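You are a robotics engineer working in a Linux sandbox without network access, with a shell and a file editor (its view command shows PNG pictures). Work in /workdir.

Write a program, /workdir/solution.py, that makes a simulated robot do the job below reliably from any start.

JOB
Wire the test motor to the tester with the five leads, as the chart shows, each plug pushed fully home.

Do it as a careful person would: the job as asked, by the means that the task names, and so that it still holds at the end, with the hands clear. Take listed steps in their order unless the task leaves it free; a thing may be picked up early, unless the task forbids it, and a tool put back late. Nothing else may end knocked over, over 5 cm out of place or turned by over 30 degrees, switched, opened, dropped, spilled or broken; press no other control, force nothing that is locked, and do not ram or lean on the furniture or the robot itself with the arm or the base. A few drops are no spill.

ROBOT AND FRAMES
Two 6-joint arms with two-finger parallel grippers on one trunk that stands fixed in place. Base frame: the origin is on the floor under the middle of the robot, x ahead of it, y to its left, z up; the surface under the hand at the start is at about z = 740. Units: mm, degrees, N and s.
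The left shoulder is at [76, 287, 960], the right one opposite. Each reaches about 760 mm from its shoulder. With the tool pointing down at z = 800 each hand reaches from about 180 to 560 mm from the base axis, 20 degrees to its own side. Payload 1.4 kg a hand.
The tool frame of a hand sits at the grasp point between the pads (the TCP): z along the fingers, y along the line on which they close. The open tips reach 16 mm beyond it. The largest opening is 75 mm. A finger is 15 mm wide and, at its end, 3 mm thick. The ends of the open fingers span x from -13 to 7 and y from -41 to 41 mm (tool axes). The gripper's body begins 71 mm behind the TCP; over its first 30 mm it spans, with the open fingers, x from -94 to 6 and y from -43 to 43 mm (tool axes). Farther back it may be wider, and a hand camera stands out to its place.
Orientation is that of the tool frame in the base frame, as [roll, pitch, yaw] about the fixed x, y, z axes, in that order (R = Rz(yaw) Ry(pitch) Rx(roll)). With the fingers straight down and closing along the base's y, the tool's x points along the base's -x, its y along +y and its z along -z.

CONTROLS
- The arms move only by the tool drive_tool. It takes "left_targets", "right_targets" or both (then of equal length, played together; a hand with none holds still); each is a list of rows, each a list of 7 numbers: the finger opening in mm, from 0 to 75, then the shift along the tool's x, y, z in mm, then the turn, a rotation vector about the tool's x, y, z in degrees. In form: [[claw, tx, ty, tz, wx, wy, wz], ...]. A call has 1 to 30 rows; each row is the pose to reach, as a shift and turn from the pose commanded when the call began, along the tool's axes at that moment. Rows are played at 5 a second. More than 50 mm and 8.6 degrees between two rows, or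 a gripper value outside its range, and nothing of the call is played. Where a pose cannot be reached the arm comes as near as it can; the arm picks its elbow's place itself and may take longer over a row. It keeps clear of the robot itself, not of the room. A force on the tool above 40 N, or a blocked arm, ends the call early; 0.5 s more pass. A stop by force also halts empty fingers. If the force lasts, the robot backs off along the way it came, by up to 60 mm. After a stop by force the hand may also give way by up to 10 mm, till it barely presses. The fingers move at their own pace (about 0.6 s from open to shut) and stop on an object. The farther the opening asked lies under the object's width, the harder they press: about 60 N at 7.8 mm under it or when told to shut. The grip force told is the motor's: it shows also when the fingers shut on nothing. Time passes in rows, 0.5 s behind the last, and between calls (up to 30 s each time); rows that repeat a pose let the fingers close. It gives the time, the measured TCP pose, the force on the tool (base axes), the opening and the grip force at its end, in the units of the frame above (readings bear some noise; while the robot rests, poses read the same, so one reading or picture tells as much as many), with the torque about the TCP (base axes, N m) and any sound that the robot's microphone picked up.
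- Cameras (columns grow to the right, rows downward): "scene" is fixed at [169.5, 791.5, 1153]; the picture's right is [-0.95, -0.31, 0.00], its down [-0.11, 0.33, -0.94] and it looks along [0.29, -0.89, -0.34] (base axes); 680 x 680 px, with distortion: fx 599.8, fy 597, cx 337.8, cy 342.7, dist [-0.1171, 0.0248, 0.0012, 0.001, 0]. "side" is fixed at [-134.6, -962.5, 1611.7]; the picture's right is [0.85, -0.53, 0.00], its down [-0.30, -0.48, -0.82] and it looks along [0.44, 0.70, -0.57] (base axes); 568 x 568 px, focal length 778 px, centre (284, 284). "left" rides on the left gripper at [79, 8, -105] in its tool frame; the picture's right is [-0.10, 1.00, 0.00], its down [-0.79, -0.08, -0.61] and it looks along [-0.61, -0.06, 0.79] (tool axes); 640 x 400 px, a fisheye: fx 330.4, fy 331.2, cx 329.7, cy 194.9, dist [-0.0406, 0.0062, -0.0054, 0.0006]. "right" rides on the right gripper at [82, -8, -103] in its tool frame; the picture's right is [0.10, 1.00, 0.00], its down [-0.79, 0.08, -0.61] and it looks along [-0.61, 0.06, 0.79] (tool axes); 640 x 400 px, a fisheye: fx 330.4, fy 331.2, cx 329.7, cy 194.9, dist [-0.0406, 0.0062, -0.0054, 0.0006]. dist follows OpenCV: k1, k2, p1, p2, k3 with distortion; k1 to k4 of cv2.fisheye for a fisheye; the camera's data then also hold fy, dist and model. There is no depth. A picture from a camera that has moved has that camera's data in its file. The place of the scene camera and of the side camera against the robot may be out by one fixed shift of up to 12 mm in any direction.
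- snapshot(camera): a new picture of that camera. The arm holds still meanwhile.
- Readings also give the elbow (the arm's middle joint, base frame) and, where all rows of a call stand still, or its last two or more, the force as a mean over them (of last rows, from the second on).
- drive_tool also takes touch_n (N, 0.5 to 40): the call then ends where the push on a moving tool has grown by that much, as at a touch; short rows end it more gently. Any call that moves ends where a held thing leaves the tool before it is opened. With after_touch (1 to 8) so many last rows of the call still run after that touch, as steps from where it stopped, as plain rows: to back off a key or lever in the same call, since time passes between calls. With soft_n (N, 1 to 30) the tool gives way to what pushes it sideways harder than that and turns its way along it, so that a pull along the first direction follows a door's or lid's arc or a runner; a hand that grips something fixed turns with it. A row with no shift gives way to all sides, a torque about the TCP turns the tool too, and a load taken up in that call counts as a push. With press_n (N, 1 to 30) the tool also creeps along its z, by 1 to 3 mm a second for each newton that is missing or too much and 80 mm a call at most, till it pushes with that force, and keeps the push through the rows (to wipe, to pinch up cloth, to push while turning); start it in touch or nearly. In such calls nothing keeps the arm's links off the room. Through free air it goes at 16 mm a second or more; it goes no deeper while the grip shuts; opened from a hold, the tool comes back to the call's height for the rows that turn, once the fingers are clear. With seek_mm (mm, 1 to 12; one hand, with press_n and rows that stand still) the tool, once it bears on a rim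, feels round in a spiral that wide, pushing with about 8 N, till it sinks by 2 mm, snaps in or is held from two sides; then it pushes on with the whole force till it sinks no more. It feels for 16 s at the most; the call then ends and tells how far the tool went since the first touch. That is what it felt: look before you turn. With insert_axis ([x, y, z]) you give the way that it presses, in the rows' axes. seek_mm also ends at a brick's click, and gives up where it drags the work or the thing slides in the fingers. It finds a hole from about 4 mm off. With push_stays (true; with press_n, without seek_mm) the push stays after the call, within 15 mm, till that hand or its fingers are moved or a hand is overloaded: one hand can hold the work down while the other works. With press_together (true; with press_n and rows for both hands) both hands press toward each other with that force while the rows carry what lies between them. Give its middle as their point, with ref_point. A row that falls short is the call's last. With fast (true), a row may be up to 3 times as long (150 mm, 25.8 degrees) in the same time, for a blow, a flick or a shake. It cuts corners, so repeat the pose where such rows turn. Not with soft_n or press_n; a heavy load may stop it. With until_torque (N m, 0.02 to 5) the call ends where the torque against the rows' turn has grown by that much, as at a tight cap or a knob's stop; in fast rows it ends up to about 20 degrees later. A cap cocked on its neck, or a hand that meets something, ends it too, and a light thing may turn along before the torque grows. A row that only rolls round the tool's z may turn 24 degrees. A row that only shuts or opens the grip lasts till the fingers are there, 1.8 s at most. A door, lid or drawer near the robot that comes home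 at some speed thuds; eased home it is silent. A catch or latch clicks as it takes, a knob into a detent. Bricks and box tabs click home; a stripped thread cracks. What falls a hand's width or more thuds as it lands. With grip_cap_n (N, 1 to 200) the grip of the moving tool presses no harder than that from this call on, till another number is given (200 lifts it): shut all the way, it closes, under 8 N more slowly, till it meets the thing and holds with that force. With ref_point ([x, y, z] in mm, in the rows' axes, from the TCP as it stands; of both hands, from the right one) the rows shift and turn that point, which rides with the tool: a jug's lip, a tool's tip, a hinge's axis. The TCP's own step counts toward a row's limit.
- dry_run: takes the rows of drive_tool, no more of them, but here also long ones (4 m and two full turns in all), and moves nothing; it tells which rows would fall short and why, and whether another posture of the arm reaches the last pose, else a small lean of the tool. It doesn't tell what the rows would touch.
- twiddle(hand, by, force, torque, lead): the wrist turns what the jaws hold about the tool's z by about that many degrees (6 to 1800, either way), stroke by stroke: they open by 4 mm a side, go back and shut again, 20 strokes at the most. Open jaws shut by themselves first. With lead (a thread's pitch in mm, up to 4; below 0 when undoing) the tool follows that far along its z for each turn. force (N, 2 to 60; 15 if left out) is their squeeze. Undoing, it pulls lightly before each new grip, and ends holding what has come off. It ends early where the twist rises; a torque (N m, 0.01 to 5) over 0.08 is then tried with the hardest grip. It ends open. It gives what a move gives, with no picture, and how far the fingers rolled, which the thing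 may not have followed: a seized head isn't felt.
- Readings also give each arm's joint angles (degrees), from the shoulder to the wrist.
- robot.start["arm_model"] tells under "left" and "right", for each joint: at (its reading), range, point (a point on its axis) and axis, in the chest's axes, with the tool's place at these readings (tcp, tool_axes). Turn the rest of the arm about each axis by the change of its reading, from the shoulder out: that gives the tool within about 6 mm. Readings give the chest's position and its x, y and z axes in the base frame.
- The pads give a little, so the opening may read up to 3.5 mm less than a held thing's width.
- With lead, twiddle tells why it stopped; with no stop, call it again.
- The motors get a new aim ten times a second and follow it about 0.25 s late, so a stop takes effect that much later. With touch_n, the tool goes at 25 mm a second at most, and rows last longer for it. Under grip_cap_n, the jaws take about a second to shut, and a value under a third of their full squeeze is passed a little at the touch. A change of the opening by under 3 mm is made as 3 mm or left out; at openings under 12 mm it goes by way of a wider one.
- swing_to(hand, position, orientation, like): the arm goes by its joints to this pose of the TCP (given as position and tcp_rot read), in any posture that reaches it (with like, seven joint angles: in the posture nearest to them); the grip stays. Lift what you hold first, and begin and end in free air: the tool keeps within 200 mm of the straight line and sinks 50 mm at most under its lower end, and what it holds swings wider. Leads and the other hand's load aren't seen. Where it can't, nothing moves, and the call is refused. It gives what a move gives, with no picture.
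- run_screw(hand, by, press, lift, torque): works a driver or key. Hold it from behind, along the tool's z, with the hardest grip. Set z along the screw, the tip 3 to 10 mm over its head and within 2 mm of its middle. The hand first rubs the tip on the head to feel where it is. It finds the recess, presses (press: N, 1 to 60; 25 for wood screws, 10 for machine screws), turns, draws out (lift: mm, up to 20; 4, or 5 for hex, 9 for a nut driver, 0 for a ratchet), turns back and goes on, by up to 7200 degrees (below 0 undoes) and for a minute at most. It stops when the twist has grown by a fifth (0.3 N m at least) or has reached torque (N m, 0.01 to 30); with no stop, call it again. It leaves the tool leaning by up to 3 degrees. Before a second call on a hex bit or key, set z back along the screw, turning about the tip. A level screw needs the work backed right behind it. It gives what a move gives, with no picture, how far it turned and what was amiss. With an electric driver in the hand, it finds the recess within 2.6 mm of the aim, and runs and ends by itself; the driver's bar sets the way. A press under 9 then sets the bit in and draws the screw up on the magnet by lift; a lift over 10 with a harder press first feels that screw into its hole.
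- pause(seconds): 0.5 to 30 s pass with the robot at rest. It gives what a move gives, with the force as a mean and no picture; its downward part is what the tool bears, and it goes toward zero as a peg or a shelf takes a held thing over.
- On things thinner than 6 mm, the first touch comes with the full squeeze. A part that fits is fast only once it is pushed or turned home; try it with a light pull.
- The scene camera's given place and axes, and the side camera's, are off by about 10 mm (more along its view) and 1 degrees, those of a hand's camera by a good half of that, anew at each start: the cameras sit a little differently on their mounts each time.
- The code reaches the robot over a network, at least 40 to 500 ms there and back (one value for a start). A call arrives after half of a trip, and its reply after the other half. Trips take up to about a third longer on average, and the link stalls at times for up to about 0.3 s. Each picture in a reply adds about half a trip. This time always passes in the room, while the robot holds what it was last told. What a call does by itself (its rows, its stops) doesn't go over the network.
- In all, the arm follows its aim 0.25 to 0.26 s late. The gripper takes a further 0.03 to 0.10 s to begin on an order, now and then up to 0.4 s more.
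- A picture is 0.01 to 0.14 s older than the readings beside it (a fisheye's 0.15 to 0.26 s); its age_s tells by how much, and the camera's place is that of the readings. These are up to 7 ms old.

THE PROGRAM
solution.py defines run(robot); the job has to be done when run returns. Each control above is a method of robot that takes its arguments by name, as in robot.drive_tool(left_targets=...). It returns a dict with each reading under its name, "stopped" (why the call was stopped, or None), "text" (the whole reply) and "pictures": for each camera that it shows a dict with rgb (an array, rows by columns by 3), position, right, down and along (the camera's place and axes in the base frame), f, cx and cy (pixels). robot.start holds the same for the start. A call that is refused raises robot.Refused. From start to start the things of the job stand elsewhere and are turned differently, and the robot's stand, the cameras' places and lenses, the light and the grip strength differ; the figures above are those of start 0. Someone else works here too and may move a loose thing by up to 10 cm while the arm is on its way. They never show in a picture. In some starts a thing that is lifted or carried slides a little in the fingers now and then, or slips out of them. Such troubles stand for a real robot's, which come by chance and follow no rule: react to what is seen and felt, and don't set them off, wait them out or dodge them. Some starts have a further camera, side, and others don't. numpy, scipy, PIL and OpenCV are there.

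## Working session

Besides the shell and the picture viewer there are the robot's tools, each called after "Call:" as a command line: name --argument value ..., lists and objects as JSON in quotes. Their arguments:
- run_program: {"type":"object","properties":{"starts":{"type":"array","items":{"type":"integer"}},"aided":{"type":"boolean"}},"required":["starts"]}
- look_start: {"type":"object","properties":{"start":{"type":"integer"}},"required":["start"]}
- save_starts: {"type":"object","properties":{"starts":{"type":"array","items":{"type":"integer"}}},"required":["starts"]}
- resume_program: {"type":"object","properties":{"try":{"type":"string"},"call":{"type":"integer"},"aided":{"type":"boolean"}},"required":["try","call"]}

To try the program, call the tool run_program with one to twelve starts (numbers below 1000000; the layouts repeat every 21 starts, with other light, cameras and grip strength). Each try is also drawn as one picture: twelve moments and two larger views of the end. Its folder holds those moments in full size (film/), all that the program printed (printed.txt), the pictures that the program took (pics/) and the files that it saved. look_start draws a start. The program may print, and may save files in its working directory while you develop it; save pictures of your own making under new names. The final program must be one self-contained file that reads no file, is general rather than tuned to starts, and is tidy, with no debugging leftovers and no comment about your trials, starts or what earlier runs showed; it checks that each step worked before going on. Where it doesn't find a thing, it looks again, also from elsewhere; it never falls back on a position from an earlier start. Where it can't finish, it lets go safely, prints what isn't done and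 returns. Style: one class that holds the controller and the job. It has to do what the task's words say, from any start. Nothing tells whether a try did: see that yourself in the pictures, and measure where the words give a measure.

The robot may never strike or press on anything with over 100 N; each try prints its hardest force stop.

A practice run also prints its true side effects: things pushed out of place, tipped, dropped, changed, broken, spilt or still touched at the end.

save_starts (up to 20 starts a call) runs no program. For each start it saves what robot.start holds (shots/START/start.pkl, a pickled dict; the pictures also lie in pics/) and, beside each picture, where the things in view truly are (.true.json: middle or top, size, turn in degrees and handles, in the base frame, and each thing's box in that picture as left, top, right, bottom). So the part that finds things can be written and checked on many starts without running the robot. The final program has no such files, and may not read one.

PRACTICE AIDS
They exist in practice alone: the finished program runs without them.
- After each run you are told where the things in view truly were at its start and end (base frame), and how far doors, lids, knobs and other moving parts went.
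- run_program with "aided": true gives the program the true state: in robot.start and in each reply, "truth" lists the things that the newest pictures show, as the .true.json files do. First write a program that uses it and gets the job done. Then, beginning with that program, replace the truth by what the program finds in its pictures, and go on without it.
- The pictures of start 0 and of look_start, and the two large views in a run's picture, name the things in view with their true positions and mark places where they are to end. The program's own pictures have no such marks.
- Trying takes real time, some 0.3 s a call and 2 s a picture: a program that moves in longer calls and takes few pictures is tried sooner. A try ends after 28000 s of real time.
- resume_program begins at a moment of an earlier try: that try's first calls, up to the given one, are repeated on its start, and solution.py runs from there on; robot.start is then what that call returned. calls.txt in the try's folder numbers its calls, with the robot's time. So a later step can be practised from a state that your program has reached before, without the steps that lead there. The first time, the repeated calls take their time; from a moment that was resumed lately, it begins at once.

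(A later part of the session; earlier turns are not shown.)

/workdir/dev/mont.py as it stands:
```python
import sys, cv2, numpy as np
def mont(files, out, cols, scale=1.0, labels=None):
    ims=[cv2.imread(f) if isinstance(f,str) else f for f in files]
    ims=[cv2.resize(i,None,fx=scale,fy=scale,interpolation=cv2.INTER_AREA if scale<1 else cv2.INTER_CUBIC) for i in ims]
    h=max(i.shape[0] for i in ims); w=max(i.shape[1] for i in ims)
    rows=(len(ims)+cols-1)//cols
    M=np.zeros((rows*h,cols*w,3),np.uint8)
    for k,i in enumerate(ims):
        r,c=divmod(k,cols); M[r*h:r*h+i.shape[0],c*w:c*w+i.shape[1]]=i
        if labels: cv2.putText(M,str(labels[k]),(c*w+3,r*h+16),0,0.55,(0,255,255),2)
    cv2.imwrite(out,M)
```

```bash
cd /workdir/dev; cat p_job.py
```

```text
    # ------------------------------------------------------------------ survey

    def within_reach(self, hand, pose):
        """The pose, drawn towards the shoulder as far as the arm needs."""
        towards = self.unit(np.array([76, 287 if hand == "left" else -287, pose[1][2]]) - pose[1])
        nearer = ((pose[0], pose[1] + step * towards) for step in range(0, 161, 20))
        return next((pose for pose in nearer if self.margin(hand, pose) > 6), None)

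    def visit(self, hand, pose, gap):
        """Take a hand to a viewpoint, or as near as it gets, and return its picture."""
        self.opening[hand], pose = gap, self.within_reach(hand, pose)
        if pose:
            self.travel(hand, pose)
        return self.look(hand)

    def viewpoint(self, hand, offset, yaw, tilt):
        """A pose before the tester for the left hand, or its mirror image before the motor for the right."""
        panel, side = ("tester", 1) if hand == "left" else ("motor", -1)
        return self.tool(side * yaw, tilt), self.panels[panel][1] + np.multiply(offset, [1, side, 1])

    def find_panels(self):
        """Find both rows of sockets roughly; returns the pictures that showed them."""
        shown = []
        for x, y in ((300, 0), (300, 110), (300, -110), (370, 0), (260, 50)):
            places = {"left": (x, y + 130, 925.0), "right": (x, y - 190, 925.0)}
            order = self.HANDS if y >= 0 else self.HANDS[::-1]
            views = {hand: self.visit(hand, (self.tool(0, 45), np.array(places[hand])), 0) for hand in order}
            for panel, hand in zip(self.PANELS * 2, self.HANDS + self.HANDS[::-1]):
                pose = panel not in self.panels and self.find_panel(views[hand], panel)
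                if pose:
                    self.panels[panel] = pose
                    self.sight(views[hand], [panel], 20, 3)
            shown += views.values()
            if len(self.panels) == 2:
                return shown
        raise Unfinished("the sockets of the tester and the motor were not found")

    def sight_across(self, view, panel):
        """Find the rings of the panel that the other arm has measured; the arms may still disagree on its depth."""
        R, p = self.panels[panel]
        for depth in (0, 12, -12, 24, -24, 36, -36):
            self.panels[panel] = R, p + [depth, 0, 0]
            self.sight(view, [panel], 24, 5)
            if (panel, 0) in view.marks:
                break
        self.panels[panel] = R, p

    def measure_panels(self, aside):
        """Find the panels, calibrate the arms on their rings and copy their labels; aside shifts the viewpoints."""
        self.panels, self.labels, self.wording = {}, {}, defaultdict(list)
        views = self.find_panels()
        for offset, yaw, tilt, reach in (((-75, 0, 110), 0, 30, 30), ((-140, 0, 160), 0, 20, 18),
                                         ((-120, 130, 70), -35, 38, 18), ((-50, 0, 62), 0, 50, 14)):
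            for hand, panel in zip(self.HANDS, self.PANELS):
                views.append(self.visit(hand, self.viewpoint(hand, np.add(offset, [0, aside, 0]), yaw, tilt), 75))
                self.sight(views[-1], [panel], reach, 3)
            self.calibrate_arms(views)
        for view in views:
            self.sight_across(view, self.PANELS[view.hand == "left"])
        self.calibrate_arms(views)
        for view in views:
            self.sight(view, self.PANELS, 8, 3)
        self.calibrate_arms(views)
        for view in views[::-1]:
            panel = self.PANELS[self.HANDS.index(view.hand)]
            if sum(key[0] == panel for key in view.marks) >= 3:
                self.copy_labels(view, panel)
        self.note("survey", [len(v.marks) for v in views], ["%.1f" % np.abs(self.mark_misses(v)).max(initial=0) for v in views],
                  *[(p[1][:2], round(self.heading(p), 1)) for p in self.panels.values()], self.stand_edge)

    def survey(self):
        """Calibrate the hands' cameras, then measure the panels till all labels are known and match the chart."""
        for hand in self.HANDS:
            view = self.view(hand, self.robot.start["pictures"][hand])
            self.balance(view)
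            self.calibrate_mount(view)
        for aside in (0, 30, -30):
            self.measure_panels(aside)
            if len(self.labels) == 10 and self.study_chart():
                return
            for hand in self.HANDS:
                self.park(hand)
        raise Unfinished("the sockets' labels and the chart could not be read")

    def study_chart(self):
        """Read the chart, with the fingers open and shut so that they hide none of it; tells whether it is clear."""
        evidence = {panel: np.zeros((5, 5)) for panel in self.PANELS}
        for (offset, yaw, tilt), hand in itertools.product(self.CHART_VIEWS, self.HANDS):
            views = [self.visit(hand, self.viewpoint(hand, offset, yaw, tilt), 75)]
            self.grip(hand, 0)
            for panel, match in self.chart_matches(views + [self.look(hand)]):
                evidence[panel] += match
            orders, margins = zip(*map(self.paired, evidence.values()))
            self.note("chart", orders, np.round(margins, 2).tolist())
            if min(margins) > 0.25:
                break
        self.chart = {colour: tuple(zip(self.PANELS, pair)) for colour, pair in zip(self.COLOURS, zip(*orders))}
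        return min(margins) > 0.05

    # ------------------------------------------------------------------ finding and taking plugs

    def vacant(self, colour):
        return [key for key in self.chart[colour] if key not in self.filled]

    def seated(self, colour):
        return [key for key in self.chart[colour] if key in self.filled]

    def loose_plugs(self, view, colour):
        """Plugs of a colour that a picture shows on the bench, as (quality, pose); a clear one rates about 2.5."""
        plugs, seated = [], [self.socket(*key) - [15, 0, 0] for key in self.seated(colour)]
        for likeness, plug in self.lying_plugs(view, colour):
            score, plug = self.search_plug(view, colour, plug, range(-4, 5), range(-2, 3), [0], yaws=range(-8, 9, 4))
            plug, found = self.fit_plug(view, colour, plug, (2, 1, 1, 1, 4))
            level = self.on_level(view, self.project(view, plug[1]), self.SOCKET_Z)
            doubts = sum(name == colour and np.linalg.norm(plug[1] - place) < 25 for name, place in self.phantoms)
            distance = np.linalg.norm(plug[1] - self.camera(view)[1])
            quality = likeness + score + found - 0.25 * doubts - (distance - 350) / 800
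            room = self.distance(plug[1] + np.outer([-15, 15], plug[0][:, 0]), self.panel_boxes()).min()
            if quality > 1.5 and room > -4 and all(np.linalg.norm(level - seat) > 22 for seat in seated):
                plugs.append((quality, self.facing(view, colour, plug)))
        return plugs

    def facing(self, view, colour, plug):
        """The plug's pose, turned round if the cable shows at its front."""
        return (plug[0] @ self.frame(180), plug[1]) if self.cable_lead(view, colour, plug) < -10 else plug

    def lead_points(self, view, colour):
        """Where a picture shows a lead: on the bench, or arching down to it from a socket."""
        shown = self.mask(view.rgb, colour)
        for redder in self.FRINGES.get(colour, ()):
            core = cv2.morphologyEx(self.mask(view.rgb, redder), cv2.MORPH_OPEN, np.ones((2, 2)))
            shown *= 1 - cv2.dilate(core, np.ones((7, 7)))
        pixels = np.argwhere(shown)[:, ::-1]
        points = self.on_level(view, pixels, self.TABLE + 3)
        for height, key in itertools.product(range(10, 46, 7), self.seated(colour)):
            higher = self.on_level(view, pixels, self.TABLE + height)
            depth, aside, _ = (self.socket(*key) - higher).T
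            hanging = (np.hypot(depth, aside) < 170 - 2.3 * height) & (np.abs(aside) < 1.2 * depth + 15)
            points[hanging] = higher[hanging]
        return points[np.linalg.norm(points - self.camera(view)[1], axis=1) < 440]

    def scan(self, first, thorough=False):
        """Look over the bench till all loose plugs are accounted for; returns them as (colour, pose, quality)."""
        found = {colour: self.sightings.get(colour, []) for colour in self.chart if self.vacant(colour)}
        clutter = {colour: [] for colour in self.COLOURS}
        for offset, tilt, gap in self.OVERVIEWS:
            for hand in sorted(self.HANDS, key=lambda hand: hand != first):
                view = self.mended(self.visit(hand, self.viewpoint(hand, offset, 0, tilt), gap))
                for colour, plugs in found.items():
                    merged = []
                    for quality, plug in sorted(plugs + self.loose_plugs(view, colour), key=lambda entry: -entry[0]):
                        if all(np.linalg.norm(plug[1] - other[1]) > 45 for _, other in merged):
                            merged.append((quality, plug))
                    found[colour] = merged[:len(self.vacant(colour))]
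                for colour, points in clutter.items():
                    points.append(self.lead_points(view, colour))
            sure = sum(quality > self.SURE for plugs in found.values() for quality, _ in plugs)
            if sure + len(self.filled) >= 10 and not thorough:
                break
        footprint = np.array(list(itertools.product(np.linspace(-22, 15, 20), range(-6, 7, 2), [3 - self.RADIUS])))
        for colour, points in clutter.items():
            bodies = [footprint @ R.T + p for quality, (R, p) in found.get(colour, []) if quality > self.LIKELY]
            self.clutter[colour] = np.vstack([np.unique(np.round(np.vstack(points) / 4), axis=0) * 4, *bodies])
        self.note("scan", len(points), *["%s %.2f %s" % (c, q, self.describe(c, p)) for c, plugs in found.items() for q, p in plugs])
        self.sightings = {colour: [(min(quality, self.SURE + 0.05), plug) for quality, plug in plugs
                                   if quality > self.LIKELY] for colour, plugs in found.items()}
        return [(colour, plug, quality) for colour, plugs in found.items() for quality, plug in plugs]

    def park(self, hand):
        pose = self.tool(0, 10), np.array([260, 480 if hand == "left" else -480, 960.0])
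        for _ in range(3):
            if np.linalg.norm(self.pose(hand)[1] - pose[1]) > 30:
                self.travel(hand, pose)

    def hover_over(self, hand, pose, gap):
        """Bring a hand above a grasp, with the other one out of its way; tells whether it got there."""
        self.park(self.other(hand))
        self.opening[hand], above = gap, self.hover(pose, gap)
        self.travel(hand, above)
        self.realign(hand)
        return np.linalg.norm(self.pose(hand)[1] - above[1]) < 40

    def spot_plug(self, hand, job):
        """Measure a job's plug from close by; None if it is not there. Its cable may hold one end of it up."""
        view, colour, expected = self.mended(self.look(hand)), job.colour, self.levelled(job.plug)
        score, level = self.search_plug(view, colour, expected, np.arange(-27, 28, 1.5), range(-16, 17), [0],
                                        yaws=range(-20, 21, 5))
        options = []
        for pitch in (0, 6, -6, -12) if self.failures[job.key] % 3 < 2 else (0,):
            gain, plug = self.search_plug(view, colour, self.raised(level, abs(pitch) / 4),
                                          range(-15, 16), (-1, 0, 1), [0], [pitch], (-3, 0, 3))
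            options.append((gain - 0.005 * abs(pitch), pitch, plug))
        score, pitch, plug = max(options, key=lambda option: option[0])
        plug, found = self.fit_plug(view, colour, plug, (5, 3, 3, 2 if pitch else 1, 4), (3, 3, 2, 2))
        self.note("spot %.2f %.2f %.0f" % (score, found, self.cable_lead(view, colour, plug)), self.describe(colour, plug), pitch)
        if score < 0.42 or found < 0.35:
            self.phantoms.append((colour, expected[1]))
            return None
        plug = self.facing(view, colour, plug)
        R = self.frame(self.heading(plug), self.slope(plug) - 1.5 if pitch else 0)
        middle = self.on_level(view, self.project(view, plug[1]), self.LYING_Z + self.HALF * abs(R[2, 0]))
        return R, middle + self.misjudged[hand, job.key] * self.unit(R[:, 0] * [1, 1, 0])

    def approach(self, hand, pose):
        """Go to a pose closely enough for the fingers to straddle a plug; tells whether nothing stopped the hand."""
        goal = pose
        for _ in range(3):
            if not self.ease(hand, goal):
                return False
            miss = self.twist(self.pose(hand), pose)
            if abs(miss[:3] @ pose[0][:, 1]) < 1.7 and np.linalg.norm(miss[:2]) < 4:
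                break
            goal = self.shifted(goal, 0.5 * miss)
        return True

    def touch_down(self, hand, pose):
        """Lower the hand till the bench bears it; tells how far above the pose that is."""
        for height in np.arange(4.5, -13, -3):
            self.ease(hand, self.raised(pose, height), 5)
            if self.state[hand + "_wrist_force"][2] > 2.5:
                break
        self.note("down", height, self.twist(pose, self.pose(hand)), self.state[hand + "_wrist_force"])
        return self.pose(hand)[1][2] - pose[1][2]

    def take(self, hand, plug, grasp):
        """Close the fingers on a plug just spotted below and lift it; returns its pose in the tool frame, or None.

        The height at which the fingers meet the bench tells how far along the line of sight the plug lies."""
        ray = plug[1] - self.compose(self.pose(hand), self.mount[hand])[1]
        held, pose = None, self.grasp_pose(plug, grasp)
        for height, leeway in ((17, 2.5), (8, 3.5), (8, np.inf)):
            if not self.approach(hand, self.raised(pose, height)):
                break
            sunk = self.touch_down(hand, pose) - self.TOUCH
            if sunk > 8:
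                break
            if not grasp.endwise:
                plug = plug[0], plug[1] + ray * sunk / ray[2]
                pose = self.grasp_pose(plug, grasp)
            if grasp.endwise or abs((self.pose(hand)[1] - pose[1]) @ plug[0][:, 0]) < leeway:
                self.close_on_plug(hand, grasp)
                held = self.compose(self.inverse(self.pose(hand)), plug)
                self.note("gap", self.state[hand + "_finger_gap"], self.describe_held(self.straightened(held)))
                break
            self.ease(hand, self.raised(self.pose(hand), 7))
        above = self.hover(pose, grasp.gap)
        if held and not self.holding(hand, grasp.endwise):
            self.grip(hand, grasp.gap)
        elif held and grasp.roll:
            self.ease(hand, self.raised(above, 3 - self.HOVER))
        self.ease(hand, above)
        self.note("lifted", self.state[hand + "_finger_gap"], only=bool(grasp.roll))
        return held if self.holding(hand, grasp.endwise) else None

    def close_on_plug(self, hand, grasp):
        """Shut the fingers. A hand that leans sideways sinks halfway through, so that its higher finger gets a hold."""
< truncated lines 258-490 >
...- touch > 4.5 or self.snapped:
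                return True
            self.relax(task.hand)
            if touch > 12:
                break
            if depth - touch < 2.5 and abs(touch - 0.5) > 3.5:
                self.correct_hold(task, touch)
            else:
                probes.append(probes.pop(0))
        return False

    def push_home(self, task, forces):
        """One firm push along the line that the pin has taken."""
        tip = self.tip(task)
        self.press(task, tip[1:] + [0, 1], [(min(tip[0] + force / 4, 22), force) for force in forces], 45, 3)
        self.relax(task.hand)

    def seat_gap(self, view, colour, home):
        """How far a plug in a socket stands off its home, from where its colour ends: (gap, how well it shows)."""
        R = home[0]
        score, plug = self.search_plug(view, colour, home, np.arange(-16, 3.1, 0.5), (-0.7, 0, 0.7), [0])
        for droop in (9, 15):
            axes = self.frame(0, droop)
            hanging = self.compose(home, (axes, [self.HALF, 0, 0] - 27 * axes[:, 0]))
            likeness = self.search_plug(view, colour, hanging, range(-4, 3), range(-4, 5), [0], yaws=(-8, 0, 8))[0]
            if likeness > score + 0.03:
                return self.HANGING, likeness
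        eye, steps = R.T @ (self.camera(view)[1] - plug[1]), np.arange(-6, 6.01, 0.1)
        rim = [[(self.HALF + step, 6.3 * np.cos(angle), 6.3 * np.sin(angle)) for step in steps]
               for angle in np.arctan2(eye[2], eye[1]) + np.radians([-30, -15, 0, 15, 30])]
        profile = self.sample(view.rgb, self.project(view, rim @ R.T + plug[1])).mean(axis=0) @ self.COLOURS[colour][3]
        end = steps[np.argmax(profile < (profile[:25].mean() + profile[-30:].mean()) / 2)]
        return (home[1] - plug[1]) @ R[:, 0] - end - 0.3, score

    def seated_plug(self, task):
        """Stand back from a socket and measure the gap between its plug and the panel; None if no plug is in it."""
        hand, R, mouth = task.hand, self.panels[task.key[0]][0], self.socket(*task.key)
        task.held, best = None, (None, 0.47)
        for tilt, back, above in ((20, 38, 45), (30, 30, 50), (self.TILT, 25, 45), (12, 55, 55)):
            tool = self.tool(self.heading((R, mouth)), tilt)
            pose = tool, mouth + R @ [-back, 0, above] - tool @ self.FINGERTIP
            if self.margin(hand, pose) < 5:
                continue
            if np.linalg.norm(self.pose(hand)[1] - pose[1]) > 75 or self.pose(hand)[1][2] > pose[1][2] - 25:
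                self.travel(hand, pose)
            self.ease(hand, self.shifted(pose, -task.bias * [1, 1, 1, 0, 0, 0]), 14)
            view = self.sight_panel(task, 10)
            gap, score = self.seat_gap(view, task.colour, (R, mouth - self.HALF * R[:, 0]))
            self.note("seat", task.key, task.colour, tilt, len(view.marks), "%.2f" % score, gap,
                      self.describe(task.colour, (R, mouth - (self.HALF + gap) * R[:, 0])))
            if len(view.marks) >= 3 and score > best[1] and gap > -2.5:
                best = gap, score
            if best[1] > 0.62 or len(view.marks) >= 3 and score < 0.25:
                break
        return best[0]

    def secure(self, task):
        """See that a socket's plug is fully home, and if not take hold again and push; tells whether it is home."""
        for attempt in range(4):
            gap = self.seated_plug(task)
            if gap is None:
                self.filled.pop(task.key, None)
                return False
            self.filled[task.key] = task.colour
            if gap < 0.8 + 0.35 * attempt or attempt == 3:
                return gap < 1.9
            self.realign(task.hand)
            task.lead = np.zeros(6)
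            for rise in (17, 17, np.interp(gap, (7, self.HANGING), (-1, -10))):
                pose = self.at_socket(task.key, self.ready(), (self.PIN - gap, 0, rise))
                self.ease(task.hand, self.shifted(pose, -task.bias), 6)
            self.grip(task.hand, self.SHUT)
            if self.holding(task.hand):
                plug = self.compose(self.at_socket(task.key, self.ready(), (self.PIN - gap, 0, 0)), self.ready())
                task.held = self.straightened(self.compose(self.inverse(self.tool_pose(task)), plug))
                jammed = attempt == 2 and gap > 1.9 and self.redone[task.key] < 2
                if (gap > 10 or jammed) and self.pull_out(task):
                    return False
                self.push_home(task, (2, 4, 8, 12, 16, 20, 24, 24 + 2 * attempt))
            self.grip(task.hand, 26)

    def pull_out(self, task):
        """Draw a held plug that will not go home out of its socket and lay it down; tells whether it came out."""
        self.redone[task.key] += 1
        for force in (6, 8, 10, 12, 15, 19, 24):
            if self.tip(task)[0] > 5:
                self.press(task, self.tip(task)[1:], [(8, -force)], 12, 3)
                self.relax(task.hand)
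        self.withdraw(task)
        if self.tip(task)[0] > 0:
            return False
        del self.filled[task.key]
        R = self.panels[task.key[0]][0]
        spot = R, self.socket(*task.key) + R @ [-80, 0, self.LYING_Z - self.SOCKET_Z]
        self.lay_down(task.hand, task.held, spot, self.grasp(0, self.TILT, along=self.BEHIND))
        return True

    def insert(self, task):
        """Carry a held plug to its socket and push it in; tells whether it went in."""
        if not self.travel(task.hand, self.at_socket(task.key, task.held, (-25, 0, 3)), task.held):
            return False
        self.realign(task.hand)
        self.snapped = False
        if self.sight_plug(task, 12) and self.find_hole(task):
            self.push_home(task, (12, 16, 20, 24))
            if self.snapped or self.tip(task)[0] > 7:
                return True
        self.withdraw(task)
        return self.tip(task)[0] > 5

    def withdraw(self, task):
        R, p = self.pose(task.hand)
        self.ease(task.hand, (R, p - [28 + max(self.tip(task)[0], -28), 0, 0]))

    # ------------------------------------------------------------------ the job

    def other(self, hand):
        return self.HANDS[hand == "left"]

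    def destination(self, colour, plug, plugs):
        """The socket for a plug: of a lead's two loose ends, the one on the tester's side goes to the tester."""
        keys = self.vacant(colour)
        sides = [other[1][1] for name, other, _ in plugs if name == colour and other is not plug]
        divide = sides[0] if sides else np.mean([self.socket(*key)[1] for key in keys])
        return max(keys, key=lambda key: np.sign(plug[1][1] - divide) * self.socket(*key)[1])

    def inside(self, plug):
        """Whether a plug lies within the span of the sockets."""
        return self.socket("motor", 4)[1] - 40 < plug[1][1] < self.socket("tester", 0)[1] + 40

    def urgency(self, job):
        """Sorting key: first the plugs that could slip under the stand, get covered by leads, or fall off the top."""
        x, depth = job.plug[1][0], self.front() - job.plug[1][0]
        troubles = job.quality < self.LIKELY, self.failures[job.key] // 3, job.key in self.deferred, job.crowded
        if x < self.stand_edge + 45:
            return troubles, 0, x
        if self.inside(job.plug):
            return troubles, 2 if job.blocked else 1, depth
        return troubles, 3 if depth > self.BRINK else 4, depth

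    def jobs(self, plugs):
        """What is to be done with each loose plug, the most urgent first."""
        jobs = [SimpleNamespace(colour=colour, plug=plug, quality=quality, key=self.destination(colour, plug, plugs),
                                others=[other for _, other, seen in plugs if other is not plug and seen > self.LIKELY])
                for colour, plug, quality in plugs]
        for job in jobs:
            job.blocked = any(self.in_front(other, job.key) for other in job.others)
            grasp = self.grasp(0, self.TILT, along=self.BEHIND)
            job.crowded = self.crowding(job.colour, self.grasp_pose(job.plug, grasp), grasp.gap) > 30
            job.rivals = [other.key for other in jobs if other is not job and self.inside(other.plug)]
            job.buries = (self.front() - job.plug[1][0] > 70 and self.rounds < 3
                          and any(self.in_front(other, job.key, 70, 70) for other in job.others))
        return sorted((job for job in jobs if self.failures[job.key] < 5 * self.rounds and not job.buries),
                      key=self.urgency)

    def plan(self, job):
        """Where to take a plug: straight to its socket if that can be done well, else to a better place."""
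        direct = self.direct_plan(job.colour, job.plug, job.key)
        in_the_way = (job.blocked and not self.shifted_ends[job.key]
                      and any(self.in_front(job.plug, key) for key in job.rivals))
        if direct and (direct.cost < 14 and not in_the_way or job.key in self.shifted_last):
            return direct
        shift = self.shift_plan(job)
        return shift if shift and (not direct or shift.cost < direct.cost - 5 + 12 * in_the_way) else direct

    def work_on(self, job):
        """Plug one end in, or else move it to where that can be done next; returns the hand that was used, or None."""
        hand, colour, key = None, job.colour, job.key
        self.sightings[colour] = [(self.SURE - 0.1, plug) for _, plug in self.sightings[colour] if plug is not job.plug]
        if self.stuck[key] >= 2:
            self.scan("left", thorough=True)
            self.stuck[key], hand = 0, self.tug(colour, job.plug)
            if hand:
                return hand
        self.stuck[key] += 1
        for _ in range(4):
            plan = self.plan(job)
            if not plan:
                break
            hand, grasp = plan.hand, plan.grasp
            self.note("PLAN", colour, key, hand, vars(grasp), plan.spot and (plan.spot[1], self.heading(plan.spot)), job.blocked)
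            plug = self.hover_over(hand, self.grasp_pose(job.plug, grasp), grasp.gap) and self.spot_plug(hand, job)
            if not plug:
                break
            pose, change, job.plug = self.grasp_pose(plug, grasp), self.twist(job.plug, plug), plug
            feasible = self.margin(hand, pose) > 1 and self.clearance([pose], grasp.gap)[0] > -4
            if not feasible or np.linalg.norm(change[:3]) > 18 or abs(change[5]) > 12:
                continue
            if self.carry(job, plan):
                return hand
            self.setbacks[hand, key] += 1
            self.missed.append(pose)
            break
        self.failures[key] += 1
        return hand

    def carry(self, job, plan):
        """Take the plug under the hand and bring it where the plan says; tells whether it got there."""
        hand, grasp = plan.hand, plan.grasp
        held = self.take(hand, job.plug, grasp)
        self.shifted_last.discard(job.key)
        if not held:
            return False
        view = self.look(hand)
        snagged = self.snagged(view, job.colour)
        self.note("SNAGGED", snagged, only=bool(snagged))
        if snagged and self.snags[job.key] < 3 * self.rounds:
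            self.snags[job.key] += 1
            self.deferred |= {job.key} if any(map(self.vacant, snagged)) else set()
            self.lay_down(hand, held, self.spot_aside(job, plan), grasp)
            return False
        self.stuck[job.key] = 0
        if plan.spot:
            arrived = self.travel(hand, self.hover(self.grasp_pose(plan.spot, grasp), grasp.gap), held)
            self.lay_down(hand, held, plan.spot if arrived else job.plug, grasp)
            self.shifted_last.add(job.key)
            self.shifted_ends[job.key] += 1
            return arrived and self.shifted_ends[job.key] <= 4
        task = self.new_task(hand, job.colour, job.key, self.straightened(held))
        if self.follow_plug(view, task, True) and self.insert(task):
            self.relax(hand)
            self.grip(hand, 26)
            self.filled[job.key] = job.colour
            self.secure(task)
        elif self.state[hand + "_finger_gap"] > self.SHUT + 2:
            ahead = self.compose(self.inverse(self.straightened(held)), task.held)[1][0]
            self.misjudged[hand, job.key] = np.clip(0.7 * self.misjudged[hand, job.key] + 0.6 * (ahead - 1.5), -5, 5)
            self.lay_down(hand, held, job.plug, grasp)
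        return job.key in self.filled

    def inspect(self):
        """Look at every socket, and push home any plug that has come loose; returns the sockets that are not done."""
        undone = []
        for key, colour in sorted(((key, colour) for colour, keys in self.chart.items() for key in keys),
                                  key=lambda entry: self.socket(*entry[0])[1]):
            hand = max(self.HANDS, key=lambda hand: self.socket_margin(hand, key))
            self.park(self.other(hand))
            self.opening[hand] = 26
            if not self.secure(self.new_task(hand, colour, key, None)):
                undone.append(key)
        self.park(hand)
        return undone

    def wire(self, hand="left"):
        """Plug in one end after another; returns the sockets that are not done."""
        for _ in range(70):
            used = None
            if len(self.filled) < 10:
                self.note("MARK", hand)
                used = next(filter(None, map(self.work_on, self.jobs(self.scan(hand)))), None)
                hand = used or hand
            if not used:
                self.note("MARK", hand)
                undone, self.rounds = self.inspect(), self.rounds + 1
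                if not undone or self.rounds > 5:
                    return undone
                for colour in filter(self.vacant, self.chart):
                    seen = [plug for name, plug, quality in self.scan(hand, thorough=True)
                            if name == colour and quality > self.SURE]
                    self.tug(colour, seen[0] if len(seen) == len(self.vacant(colour)) == 1 else None)
                self.sightings = {}
        return self.inspect()

    def leave(self, hand):
        """Set down whatever a hand still holds, and take it clear of the work."""
        if self.panels and self.state[hand + "_finger_gap"] > self.opening[hand] + 3:
            R, p = self.pose(hand)
            self.travel(hand, (R, np.array([min(p[0], self.front() - 80), p[1], self.TABLE + 18])))
            self.grip(hand, 44)
        self.park(hand)

    def perform(self):
        """Do the job, and say what is left undone."""
        try:
            self.survey()
            for panel, index in self.wire():
                print(f"Not done: socket {index + 1} from the left on the {panel} has no plug fully home.")
        except Unfinished as trouble:
            print(f"Not done: no lead is plugged in, as {trouble}.")
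        finally:
            for hand in self.HANDS:
                self.leave(hand)
```

```bash
cd /workdir/dev; cat sheet.py; cat zoom.py; ls; cat ../runs/044_start233/calls.txt | cut -c1-150 | head -70
```

```text
from off import *
import os,json
# sheet.py RUN kind cols scale from to step : kind = over (first overview) | held
def info(f):
    j=json.load(open(f[:-4]+'.json')); return np.array(j['position']),np.array(j['along'])
fs=sorted([f for f in glob.glob(sorted(glob.glob('/workdir/runs/%s*'%sys.argv[1]))[-1]+'/pics/*.png') if 'left' in f or 'right' in f],key=lambda f:int(os.path.basename(f).split('_')[0]))
num=lambda f:int(os.path.basename(f).split('_')[0])
if __name__=='__main__':
    side=sys.argv[2]; lo,hi,st=map(int,sys.argv[5:8])
    sel=[f for f in fs if side in f and lo<=num(f)<=hi and info(f)[0][2]>1030 and abs(info(f)[1][2]+.79)<.04]
    P=np.array([info(f)[0] for f in sel]); m=np.median(P,0); sel=[f for f,p in zip(sel,P) if np.linalg.norm(p-m)<25][::st]
    print(len(sel)); x0,x1=(120,560) if side=='left' else (0,440)
    mont([(255*(cv2.imread(f)[::-1,::-1][90:330,x0:x1]/255.)**.75).astype(np.uint8) for f in sel[:24]],'/workdir/view/a.png',int(sys.argv[3]),float(sys.argv[4]),[str(num(f)) for f in sel])
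from off import *
import os
# zoom.py RUN cols zoom w h cx cy n...   (crop of the picture turned upright; n = my call number)
def files(run):
    d=sorted(glob.glob('/workdir/runs/%s*'%run))[-1]
    log=pickle.load(open(d+'/log.pkl','rb'))
    fs=sorted([f for f in glob.glob(d+'/pics/*.png') if int(os.path.basename(f).split('_')[0])>0],key=lambda f:int(os.path.basename(f).split('_')[0]))
    ns=[e[0] for e in log if e[1]=='snapshot']
    return dict(zip(ns,fs[-len(ns):] if len(fs)>len(ns) else fs))
if __name__=='__main__':
    F=files(sys.argv[1]); cols=int(sys.argv[2]); z=float(sys.argv[3]); W,H,cx,cy=map(int,sys.argv[4:8]); ims=[]; L=[]
    for n in sys.argv[8:]:
        n=str(min(F,key=lambda k:abs(k-int(n)))); f=F[int(n)]; im=cv2.imread(f)[::-1,::-1]
        off=(-8 if 'left' in f else 28)
        im=(255*(im/255.)**.75).astype(np.uint8); ims.append(crop(im,cx+off,cy,W,H,z)); L.append('#'+n+os.path.basename(f)[3:-4])
    mont(ims,'/workdir/view/a.png',cols,1,L)
an1.py
an2.py
an3.py
an4.py
an5.py
an6.py
an7.py
ba0.pkl
ba0.py
ba13.pkl
ba2.pkl
base.py
brief.sh
build.sh
collect.py
core.bak
core.py
dbg.py
e1.py
e2.py
e3.py
e4.py
e5.py
e_lim.py
e_push.py
e_res.py
e_tug.py
ed.py
exp.py
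final.py
fing.py
fresh.py
full.py
grasps.py
layouts.pkl
lib.py
mkres.sh
mont.py
off.py
old_job.py
old_plan.py
outc.py
p_chart.bak
p_chart.py
p_job.bak
p_job.py
p_plan.bak
p_plan.py
panels.pkl
plot.py
pushes.py
regress.py
rerun.py
res.py
sheet.py
show.py
t10.py
t11.py
t12.py
t13.py
t14.py
t15.py
t16.py
t17.py
t18.py
t19.py
t2.py
t20.py
t21.py
t22.py
t23.py
t24.py
t25.py
t26.py
t27.py
t28.py
t29.py
t3.py
t30.py
t31.py
t32.py
t33.py
t34.py
t35.py
t36.py
t37.py
t38.py
t39.py
t4.py
t40.py
t41.py
t42.py
t43.py
t44.py
t45.py
t46.py
t47.py
t47b.py
t48.py
t49.py
t5.py
t50.py
t51.py
t52.py
t53.py
t54.py
t55.py
t56.py
t57.py
t58.py
t59.py
t6.py
t60.py
t61.py
t62.py
t63.py
t64.py
t65.py
t66.py
t67.py
t68.py
t69.py
t7.py
t70.py
t71.py
t72.py
t8.py
t9.py
t_plan.py
track.py
tries.sh
zoom.py
1 3.7 s drive_tool
2 4.1 s snapshot
3 7.5 s drive_tool
4 8.0 s snapshot
5 10.9 s drive_tool
6 11.4 s snapshot
7 13.9 s drive_tool
8 14.4 s snapshot
9 16.9 s drive_tool
10 17.4 s snapshot
11 19.9 s drive_tool
12 20.2 s snapshot
13 23.6 s drive_tool
14 24.0 s snapshot
15 27.4 s drive_tool
16 27.8 s snapshot
17 31.3 s drive_tool
18 31.7 s snapshot
19 35.5 s drive_tool
20 35.9 s snapshot
21 47.9 s drive_tool
22 51.0 s drive_tool
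23 54.8 s drive_tool
24 55.4 s snapshot
25 58.9 s drive_tool
26 59.3 s snapshot
27 62.0 s drive_tool
28 62.4 s snapshot
29 65.2 s drive_tool
30 65.6 s snapshot
31 68.1 s drive_tool
32 68.5 s snapshot
33 70.9 s drive_tool
34 71.3 s snapshot
35 74.7 s drive_tool
36 75.1 s snapshot
37 78.3 s drive_tool
38 78.9 s snapshot
39 82.2 s drive_tool
40 82.7 s snapshot
41 86.0 s drive_tool
42 86.5 s snapshot
43 97.0 s drive_tool
44 100.1 s drive_tool
45 103.8 s drive_tool
46 104.3 s snapshot
47 108.0 s drive_tool
48 108.4 s snapshot
49 111.5 s drive_tool
50 111.9 s snapshot
51 114.3 s drive_tool
52 114.7 s snapshot
53 117.3 s drive_tool
54 117.7 s snapshot
55 120.1 s drive_tool
56 120.5 s snapshot
57 123.9 s drive_tool
58 124.3 s snapshot
59 127.7 s drive_tool
60 128.1 s snapshot
61 131.5 s drive_tool
62 132.0 s snapshot
63 135.9 s drive_tool
64 136.3 s snapshot
65 147.5 s drive_tool
66 150.8 s drive_tool
```

```bash
cd /workdir/dev; cat off.py; cat dbg.py | head -80; cat rerun.py | head -60; python3 - <<'E'
from off import *
import os
fs=sorted([f for f in glob.glob('/workdir/runs/044_start233/pics/*.png') if 0<int(os.path.basename(f)[:3])<=25])
mont([cv2.imread(f)[::-1,::-1].copy() for f in fs],'/workdir/view/a.png',3,0.8,[os.path.basename(f) for f in fs])
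E
```

```text
import sys,importlib; sys.path.insert(0,'/workdir/dev')
from lib import *
from mont import mont
from types import SimpleNamespace
np.set_printoptions(precision=2,suppress=True,linewidth=170)
def mk(start,mod='core'):
    W=importlib.import_module(mod).Wiring
    return W(SimpleNamespace(start=start))
def spy(w):
    """record the outline of the last fit"""
    f=w.fit; w.drawn=[]
    def g(view,outline,sigma,reaches,*a,**k):
        x,found=f(view,outline,sigma,reaches,*a,**k)[:2]
        w.drawn.append((w.project(view,outline(x)[0](x)),found)); return x,found
    w.fit=g
def draw(view,items,z=4,box=None,size=(110,110)):
    if box is None:
        c=np.vstack([i[0] for i in items]); c=(c.min(0)+c.max(0))/2
    else: c=np.array(box,float)
    im=crop((255*(np.clip(view.rgb,0,255)/255)**.8).astype(np.uint8)[:,:,::-1].copy(),c[0],c[1],size[0],size[1],z)
    for px,fd in items:
        for q,f in zip(px,fd):
            u=(q-c+np.array(size)/2)*z
            cv2.circle(im,(int(u[0]*16),int(u[1]*16)),20,(255,255,255) if f else (255,0,255),-1,cv2.LINE_AA,4)
    return im[::-1,::-1].copy()
def replay(run,mod='core'):
    """yields (w, call number, picture file, view) for each snapshot of a run"""
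    import os
    d=sorted(glob.glob('/workdir/runs/%s*'%run))[-1]; s=int(d.split('start')[-1].split('_')[0])
    log=pickle.load(open(d+'/log.pkl','rb'))
    start=load(s); w=mk(start,mod)
    fs=sorted([f[:-4] for f in glob.glob(d+'/pics/*.png') if int(os.path.basename(f).split('_')[0])>0],key=lambda f:int(os.path.basename(f).split('_')[0]))
    return w,start,log,fs
def views(run,mod='core'):
    """w, list of (call, view, picture, file) with offsets zero"""
    w,start,log,fs=replay(run,mod)
    for h in w.HANDS:
        v=w.view(h,start['pictures'][h]); w.balance(v); w.calibrate_mount(v)
    out=[]; fs=list(fs)
    for e in log:
        n,name,k,r=e[:4]
        if name=='snapshot':
            f=fs.pop(0); p=pic(f)
            if k['camera'] in w.HANDS: v=w.view(k['camera'],p); v.state=w.state; v.truth=r.get('truth'); v.n=n; v.file=f; out.append(v)
        elif 'left_position' in r: w.state=r
    return w,out
def restore(run,tag=-1,mod='full'):
    d=sorted(glob.glob('/workdir/runs/%s*'%run))[-1]; ck=pickle.load(open(d+'/ck.pkl','rb'))
    n=tag if tag in ck else sorted(ck)[tag]
    dd,extra=pickle.loads(ck[n]); W=importlib.import_module(mod).Wiring
    w=W.__new__(W); w.__dict__.update(dd); return w,extra
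def u8(a): return np.clip(a,0,255).astype(np.uint8)[...,::-1].copy()


import pickle, time, copy, glob
np.set_printoptions(precision=1, suppress=True, linewidth=170)
A = np.array
class Spy:
    def __init__(s, robot):
        s.r = robot; s.start = robot.start; s.Refused = robot.Refused; s.n = 0; s.log = []; s.truth = robot.start.get('truth'); s.w = None; s.ck = {}
    def __getattr__(s, name):
        def call(**k):
            if s.w is not None: aim = copy.deepcopy(s.w.aim)
            r = getattr(s.r, name)(**k); s.n += 1
            if 'truth' in r and r['truth']: s.truth = r['truth']
            s.log.append((s.n, name, k, {a: b for a, b in r.items() if a != 'pictures'}, aim if s.w is not None else None))
            return r
        return call
    def mark(s, tag, quiet=False, **extra):
        d = {k: v for k, v in s.w.__dict__.items() if k not in ('robot',) and not callable(v)}
        d['state'] = {k: v for k, v in d['state'].items() if k != 'pictures'}
        s.ck[s.n] = pickle.dumps((d, extra)); quiet or print('MARK', s.n, tag)
    def restore(s, run, n):
        d, extra = pickle.loads(pickle.load(open('/workdir/runs/%s/ck.pkl' % run, 'rb'))[n])
        w = Wiring.__new__(Wiring); w.__dict__.update(d); w.robot = s; s.w = w; s.n = n
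        for k,v in dict(snags=Counter(),redone=Counter(),stuck=Counter(),deferred=set(),rounds=1).items(): w.__dict__.setdefault(k,v)
        return w, extra
    def plug(s, colour, near):
        if not s.truth: return None
        T = s.truth['things'] if isinstance(s.truth, dict) else s.truth
        ts = [t for t in T if t['name'] == colour + ' plug']
        if not ts: return None
        t = min(ts, key=lambda t: np.linalg.norm(np.array(t['centre']) - near))
        return t['centre'], t['tilt']
    def save(s):
        pickle.dump(s.start, open('start.pkl', 'wb')); pickle.dump(s.log, open('log.pkl', 'wb')); pickle.dump(s.ck, open('ck.pkl', 'wb'))
def st(w, h, tag=''):
    r = w.state; R, p = w.reading(h)
    print(' #%d %s %s t=%.0f read' % (w.robot.n, tag, h[0], r['time_s']), p, 'aim-read', w.aim[h][1] - p, 'F', r.get(h + '_mean force', r[h + '_wrist_force']), 'gap', r[h + '_finger_gap'], (r['stopped'] or '')[:60], r.get('sound') or '')
def ang(R):
    a = R[:, 0]; return np.degrees([np.arctan2(a[1], a[0]), np.arcsin(a[2])])
LOG=[]
def _note(self,*a,only=True):
    if not only: return
    r=self.robot if hasattr(self,'robot') else None
    if not isinstance(r,Spy): return
    if a[0]=='MARK': r.mark('',hand=a[1],quiet=True)
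    f=lambda x: '%.1f'%x if isinstance(x,float) else str({k:(round(float(v),1)) for k,v in x.items()}) if isinstance(x,dict) else str(x)
    import re
    LOG.append(re.sub(r' +',' ',re.sub(r"np.float64|array|'[a-z]+': |stopped in |; the commanded.*|\(the readings.*|[',]",'','#%d '%r.n+' '.join(f(x) for x in a))))
    open('notes.txt','a').write(LOG[-1]+'\n')
def _describe(self,colour,plug):
    t=self.robot.plug(colour,plug[1]) if isinstance(getattr(self,'robot',None),Spy) else None
    c=plug[1]+2*plug[0][:,0]; a=ang(plug[0])
    return '(%.0f %.0f %.0f y%.0f p%.1f)'%(*c,*a)+(' T(%.0f %.0f %.0f t%d)'%(*t[0],t[1]) if t else '')
def _dheld(self,held):
    F=self.tool(0,self.TILT).T; return '%s %s'%(F.T@(held[1]-self.FINGERTIP),ang(F.T@held[0]))
Wiring.note=_note; Wiring.describe=_describe; Wiring.describe_held=_dheld
"""Replay a run's own solution.py offline against its log; stop before call N+1 and hand back the stack's locals."""
from off import *
from zoom import files
import os, types, copy
class Halt(BaseException): pass
def rerun(run,N,src=None,hook=None):
    d=sorted(glob.glob('/workdir/runs/%s*'%run))[-1]; s=int(d.split('start')[-1].split('_')[0])
    log={e[0]:e for e in pickle.load(open(d+'/log.pkl','rb'))}; F=files(run)
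    m=types.ModuleType('sol'); exec(compile(open(src or d+'/solution.py').read(),'sol','exec'),m.__dict__)
    ck=pickle.load(open(d+'/ck.pkl','rb')); n0=max(n for n in ck if n<=N)
    m.Wiring.note=lambda *a,**k:None
    class R:
        Refused=ZeroDivisionError; n=n0
        def __getattr__(s,name):
            def call(**k):
                if s.n==N:
                    f=sys._getframe(); st=[]
                    while f: st.append((f.f_code.co_name,dict(f.f_locals))); f=f.f_back
                    e=Halt(); e.stack=st; raise e
                s.n+=1; e=log[s.n]; assert e[1]==name,(s.n,e[1],name)
                r=dict(e[3])
                if 'refused' in r: raise ZeroDivisionError
                if name=='snapshot': r['pictures']={k['camera']:pic(F[s.n][:-4])}
                return r
            return call
    dd,extra=pickle.loads(ck[n0]); w=m.Wiring.__new__(m.Wiring); w.__dict__.update(dd); w.robot=R()
    if hook: hook(w)
    try: w.wire(**extra)
    except Halt as e: return w,e.stack,d
def checkpoint(run,N):
    w,stack,d=rerun(run,N)
    extra={}
    for name,l in stack:
        for k in ('task','offset','hand','colour','key','held'):
            if k in l and k not in extra: extra[k]=l[k]
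    dd={k:v for k,v in w.__dict__.items() if k not in('robot',) and not callable(v)}
    dd['state']={k:v for k,v in dd['state'].items() if k!='pictures'}
    os.makedirs('/workdir/cks',exist_ok=True); pickle.dump((dd,extra),open('/workdir/cks/%s_%d.pkl'%(run,N),'wb'))
    return w,extra
if __name__=='__main__':
    for n in sys.argv[2:]:
        w,extra=checkpoint(sys.argv[1],int(n)); print(n,list(extra),w.tip(extra['task']) if 'task' in extra else '')
```

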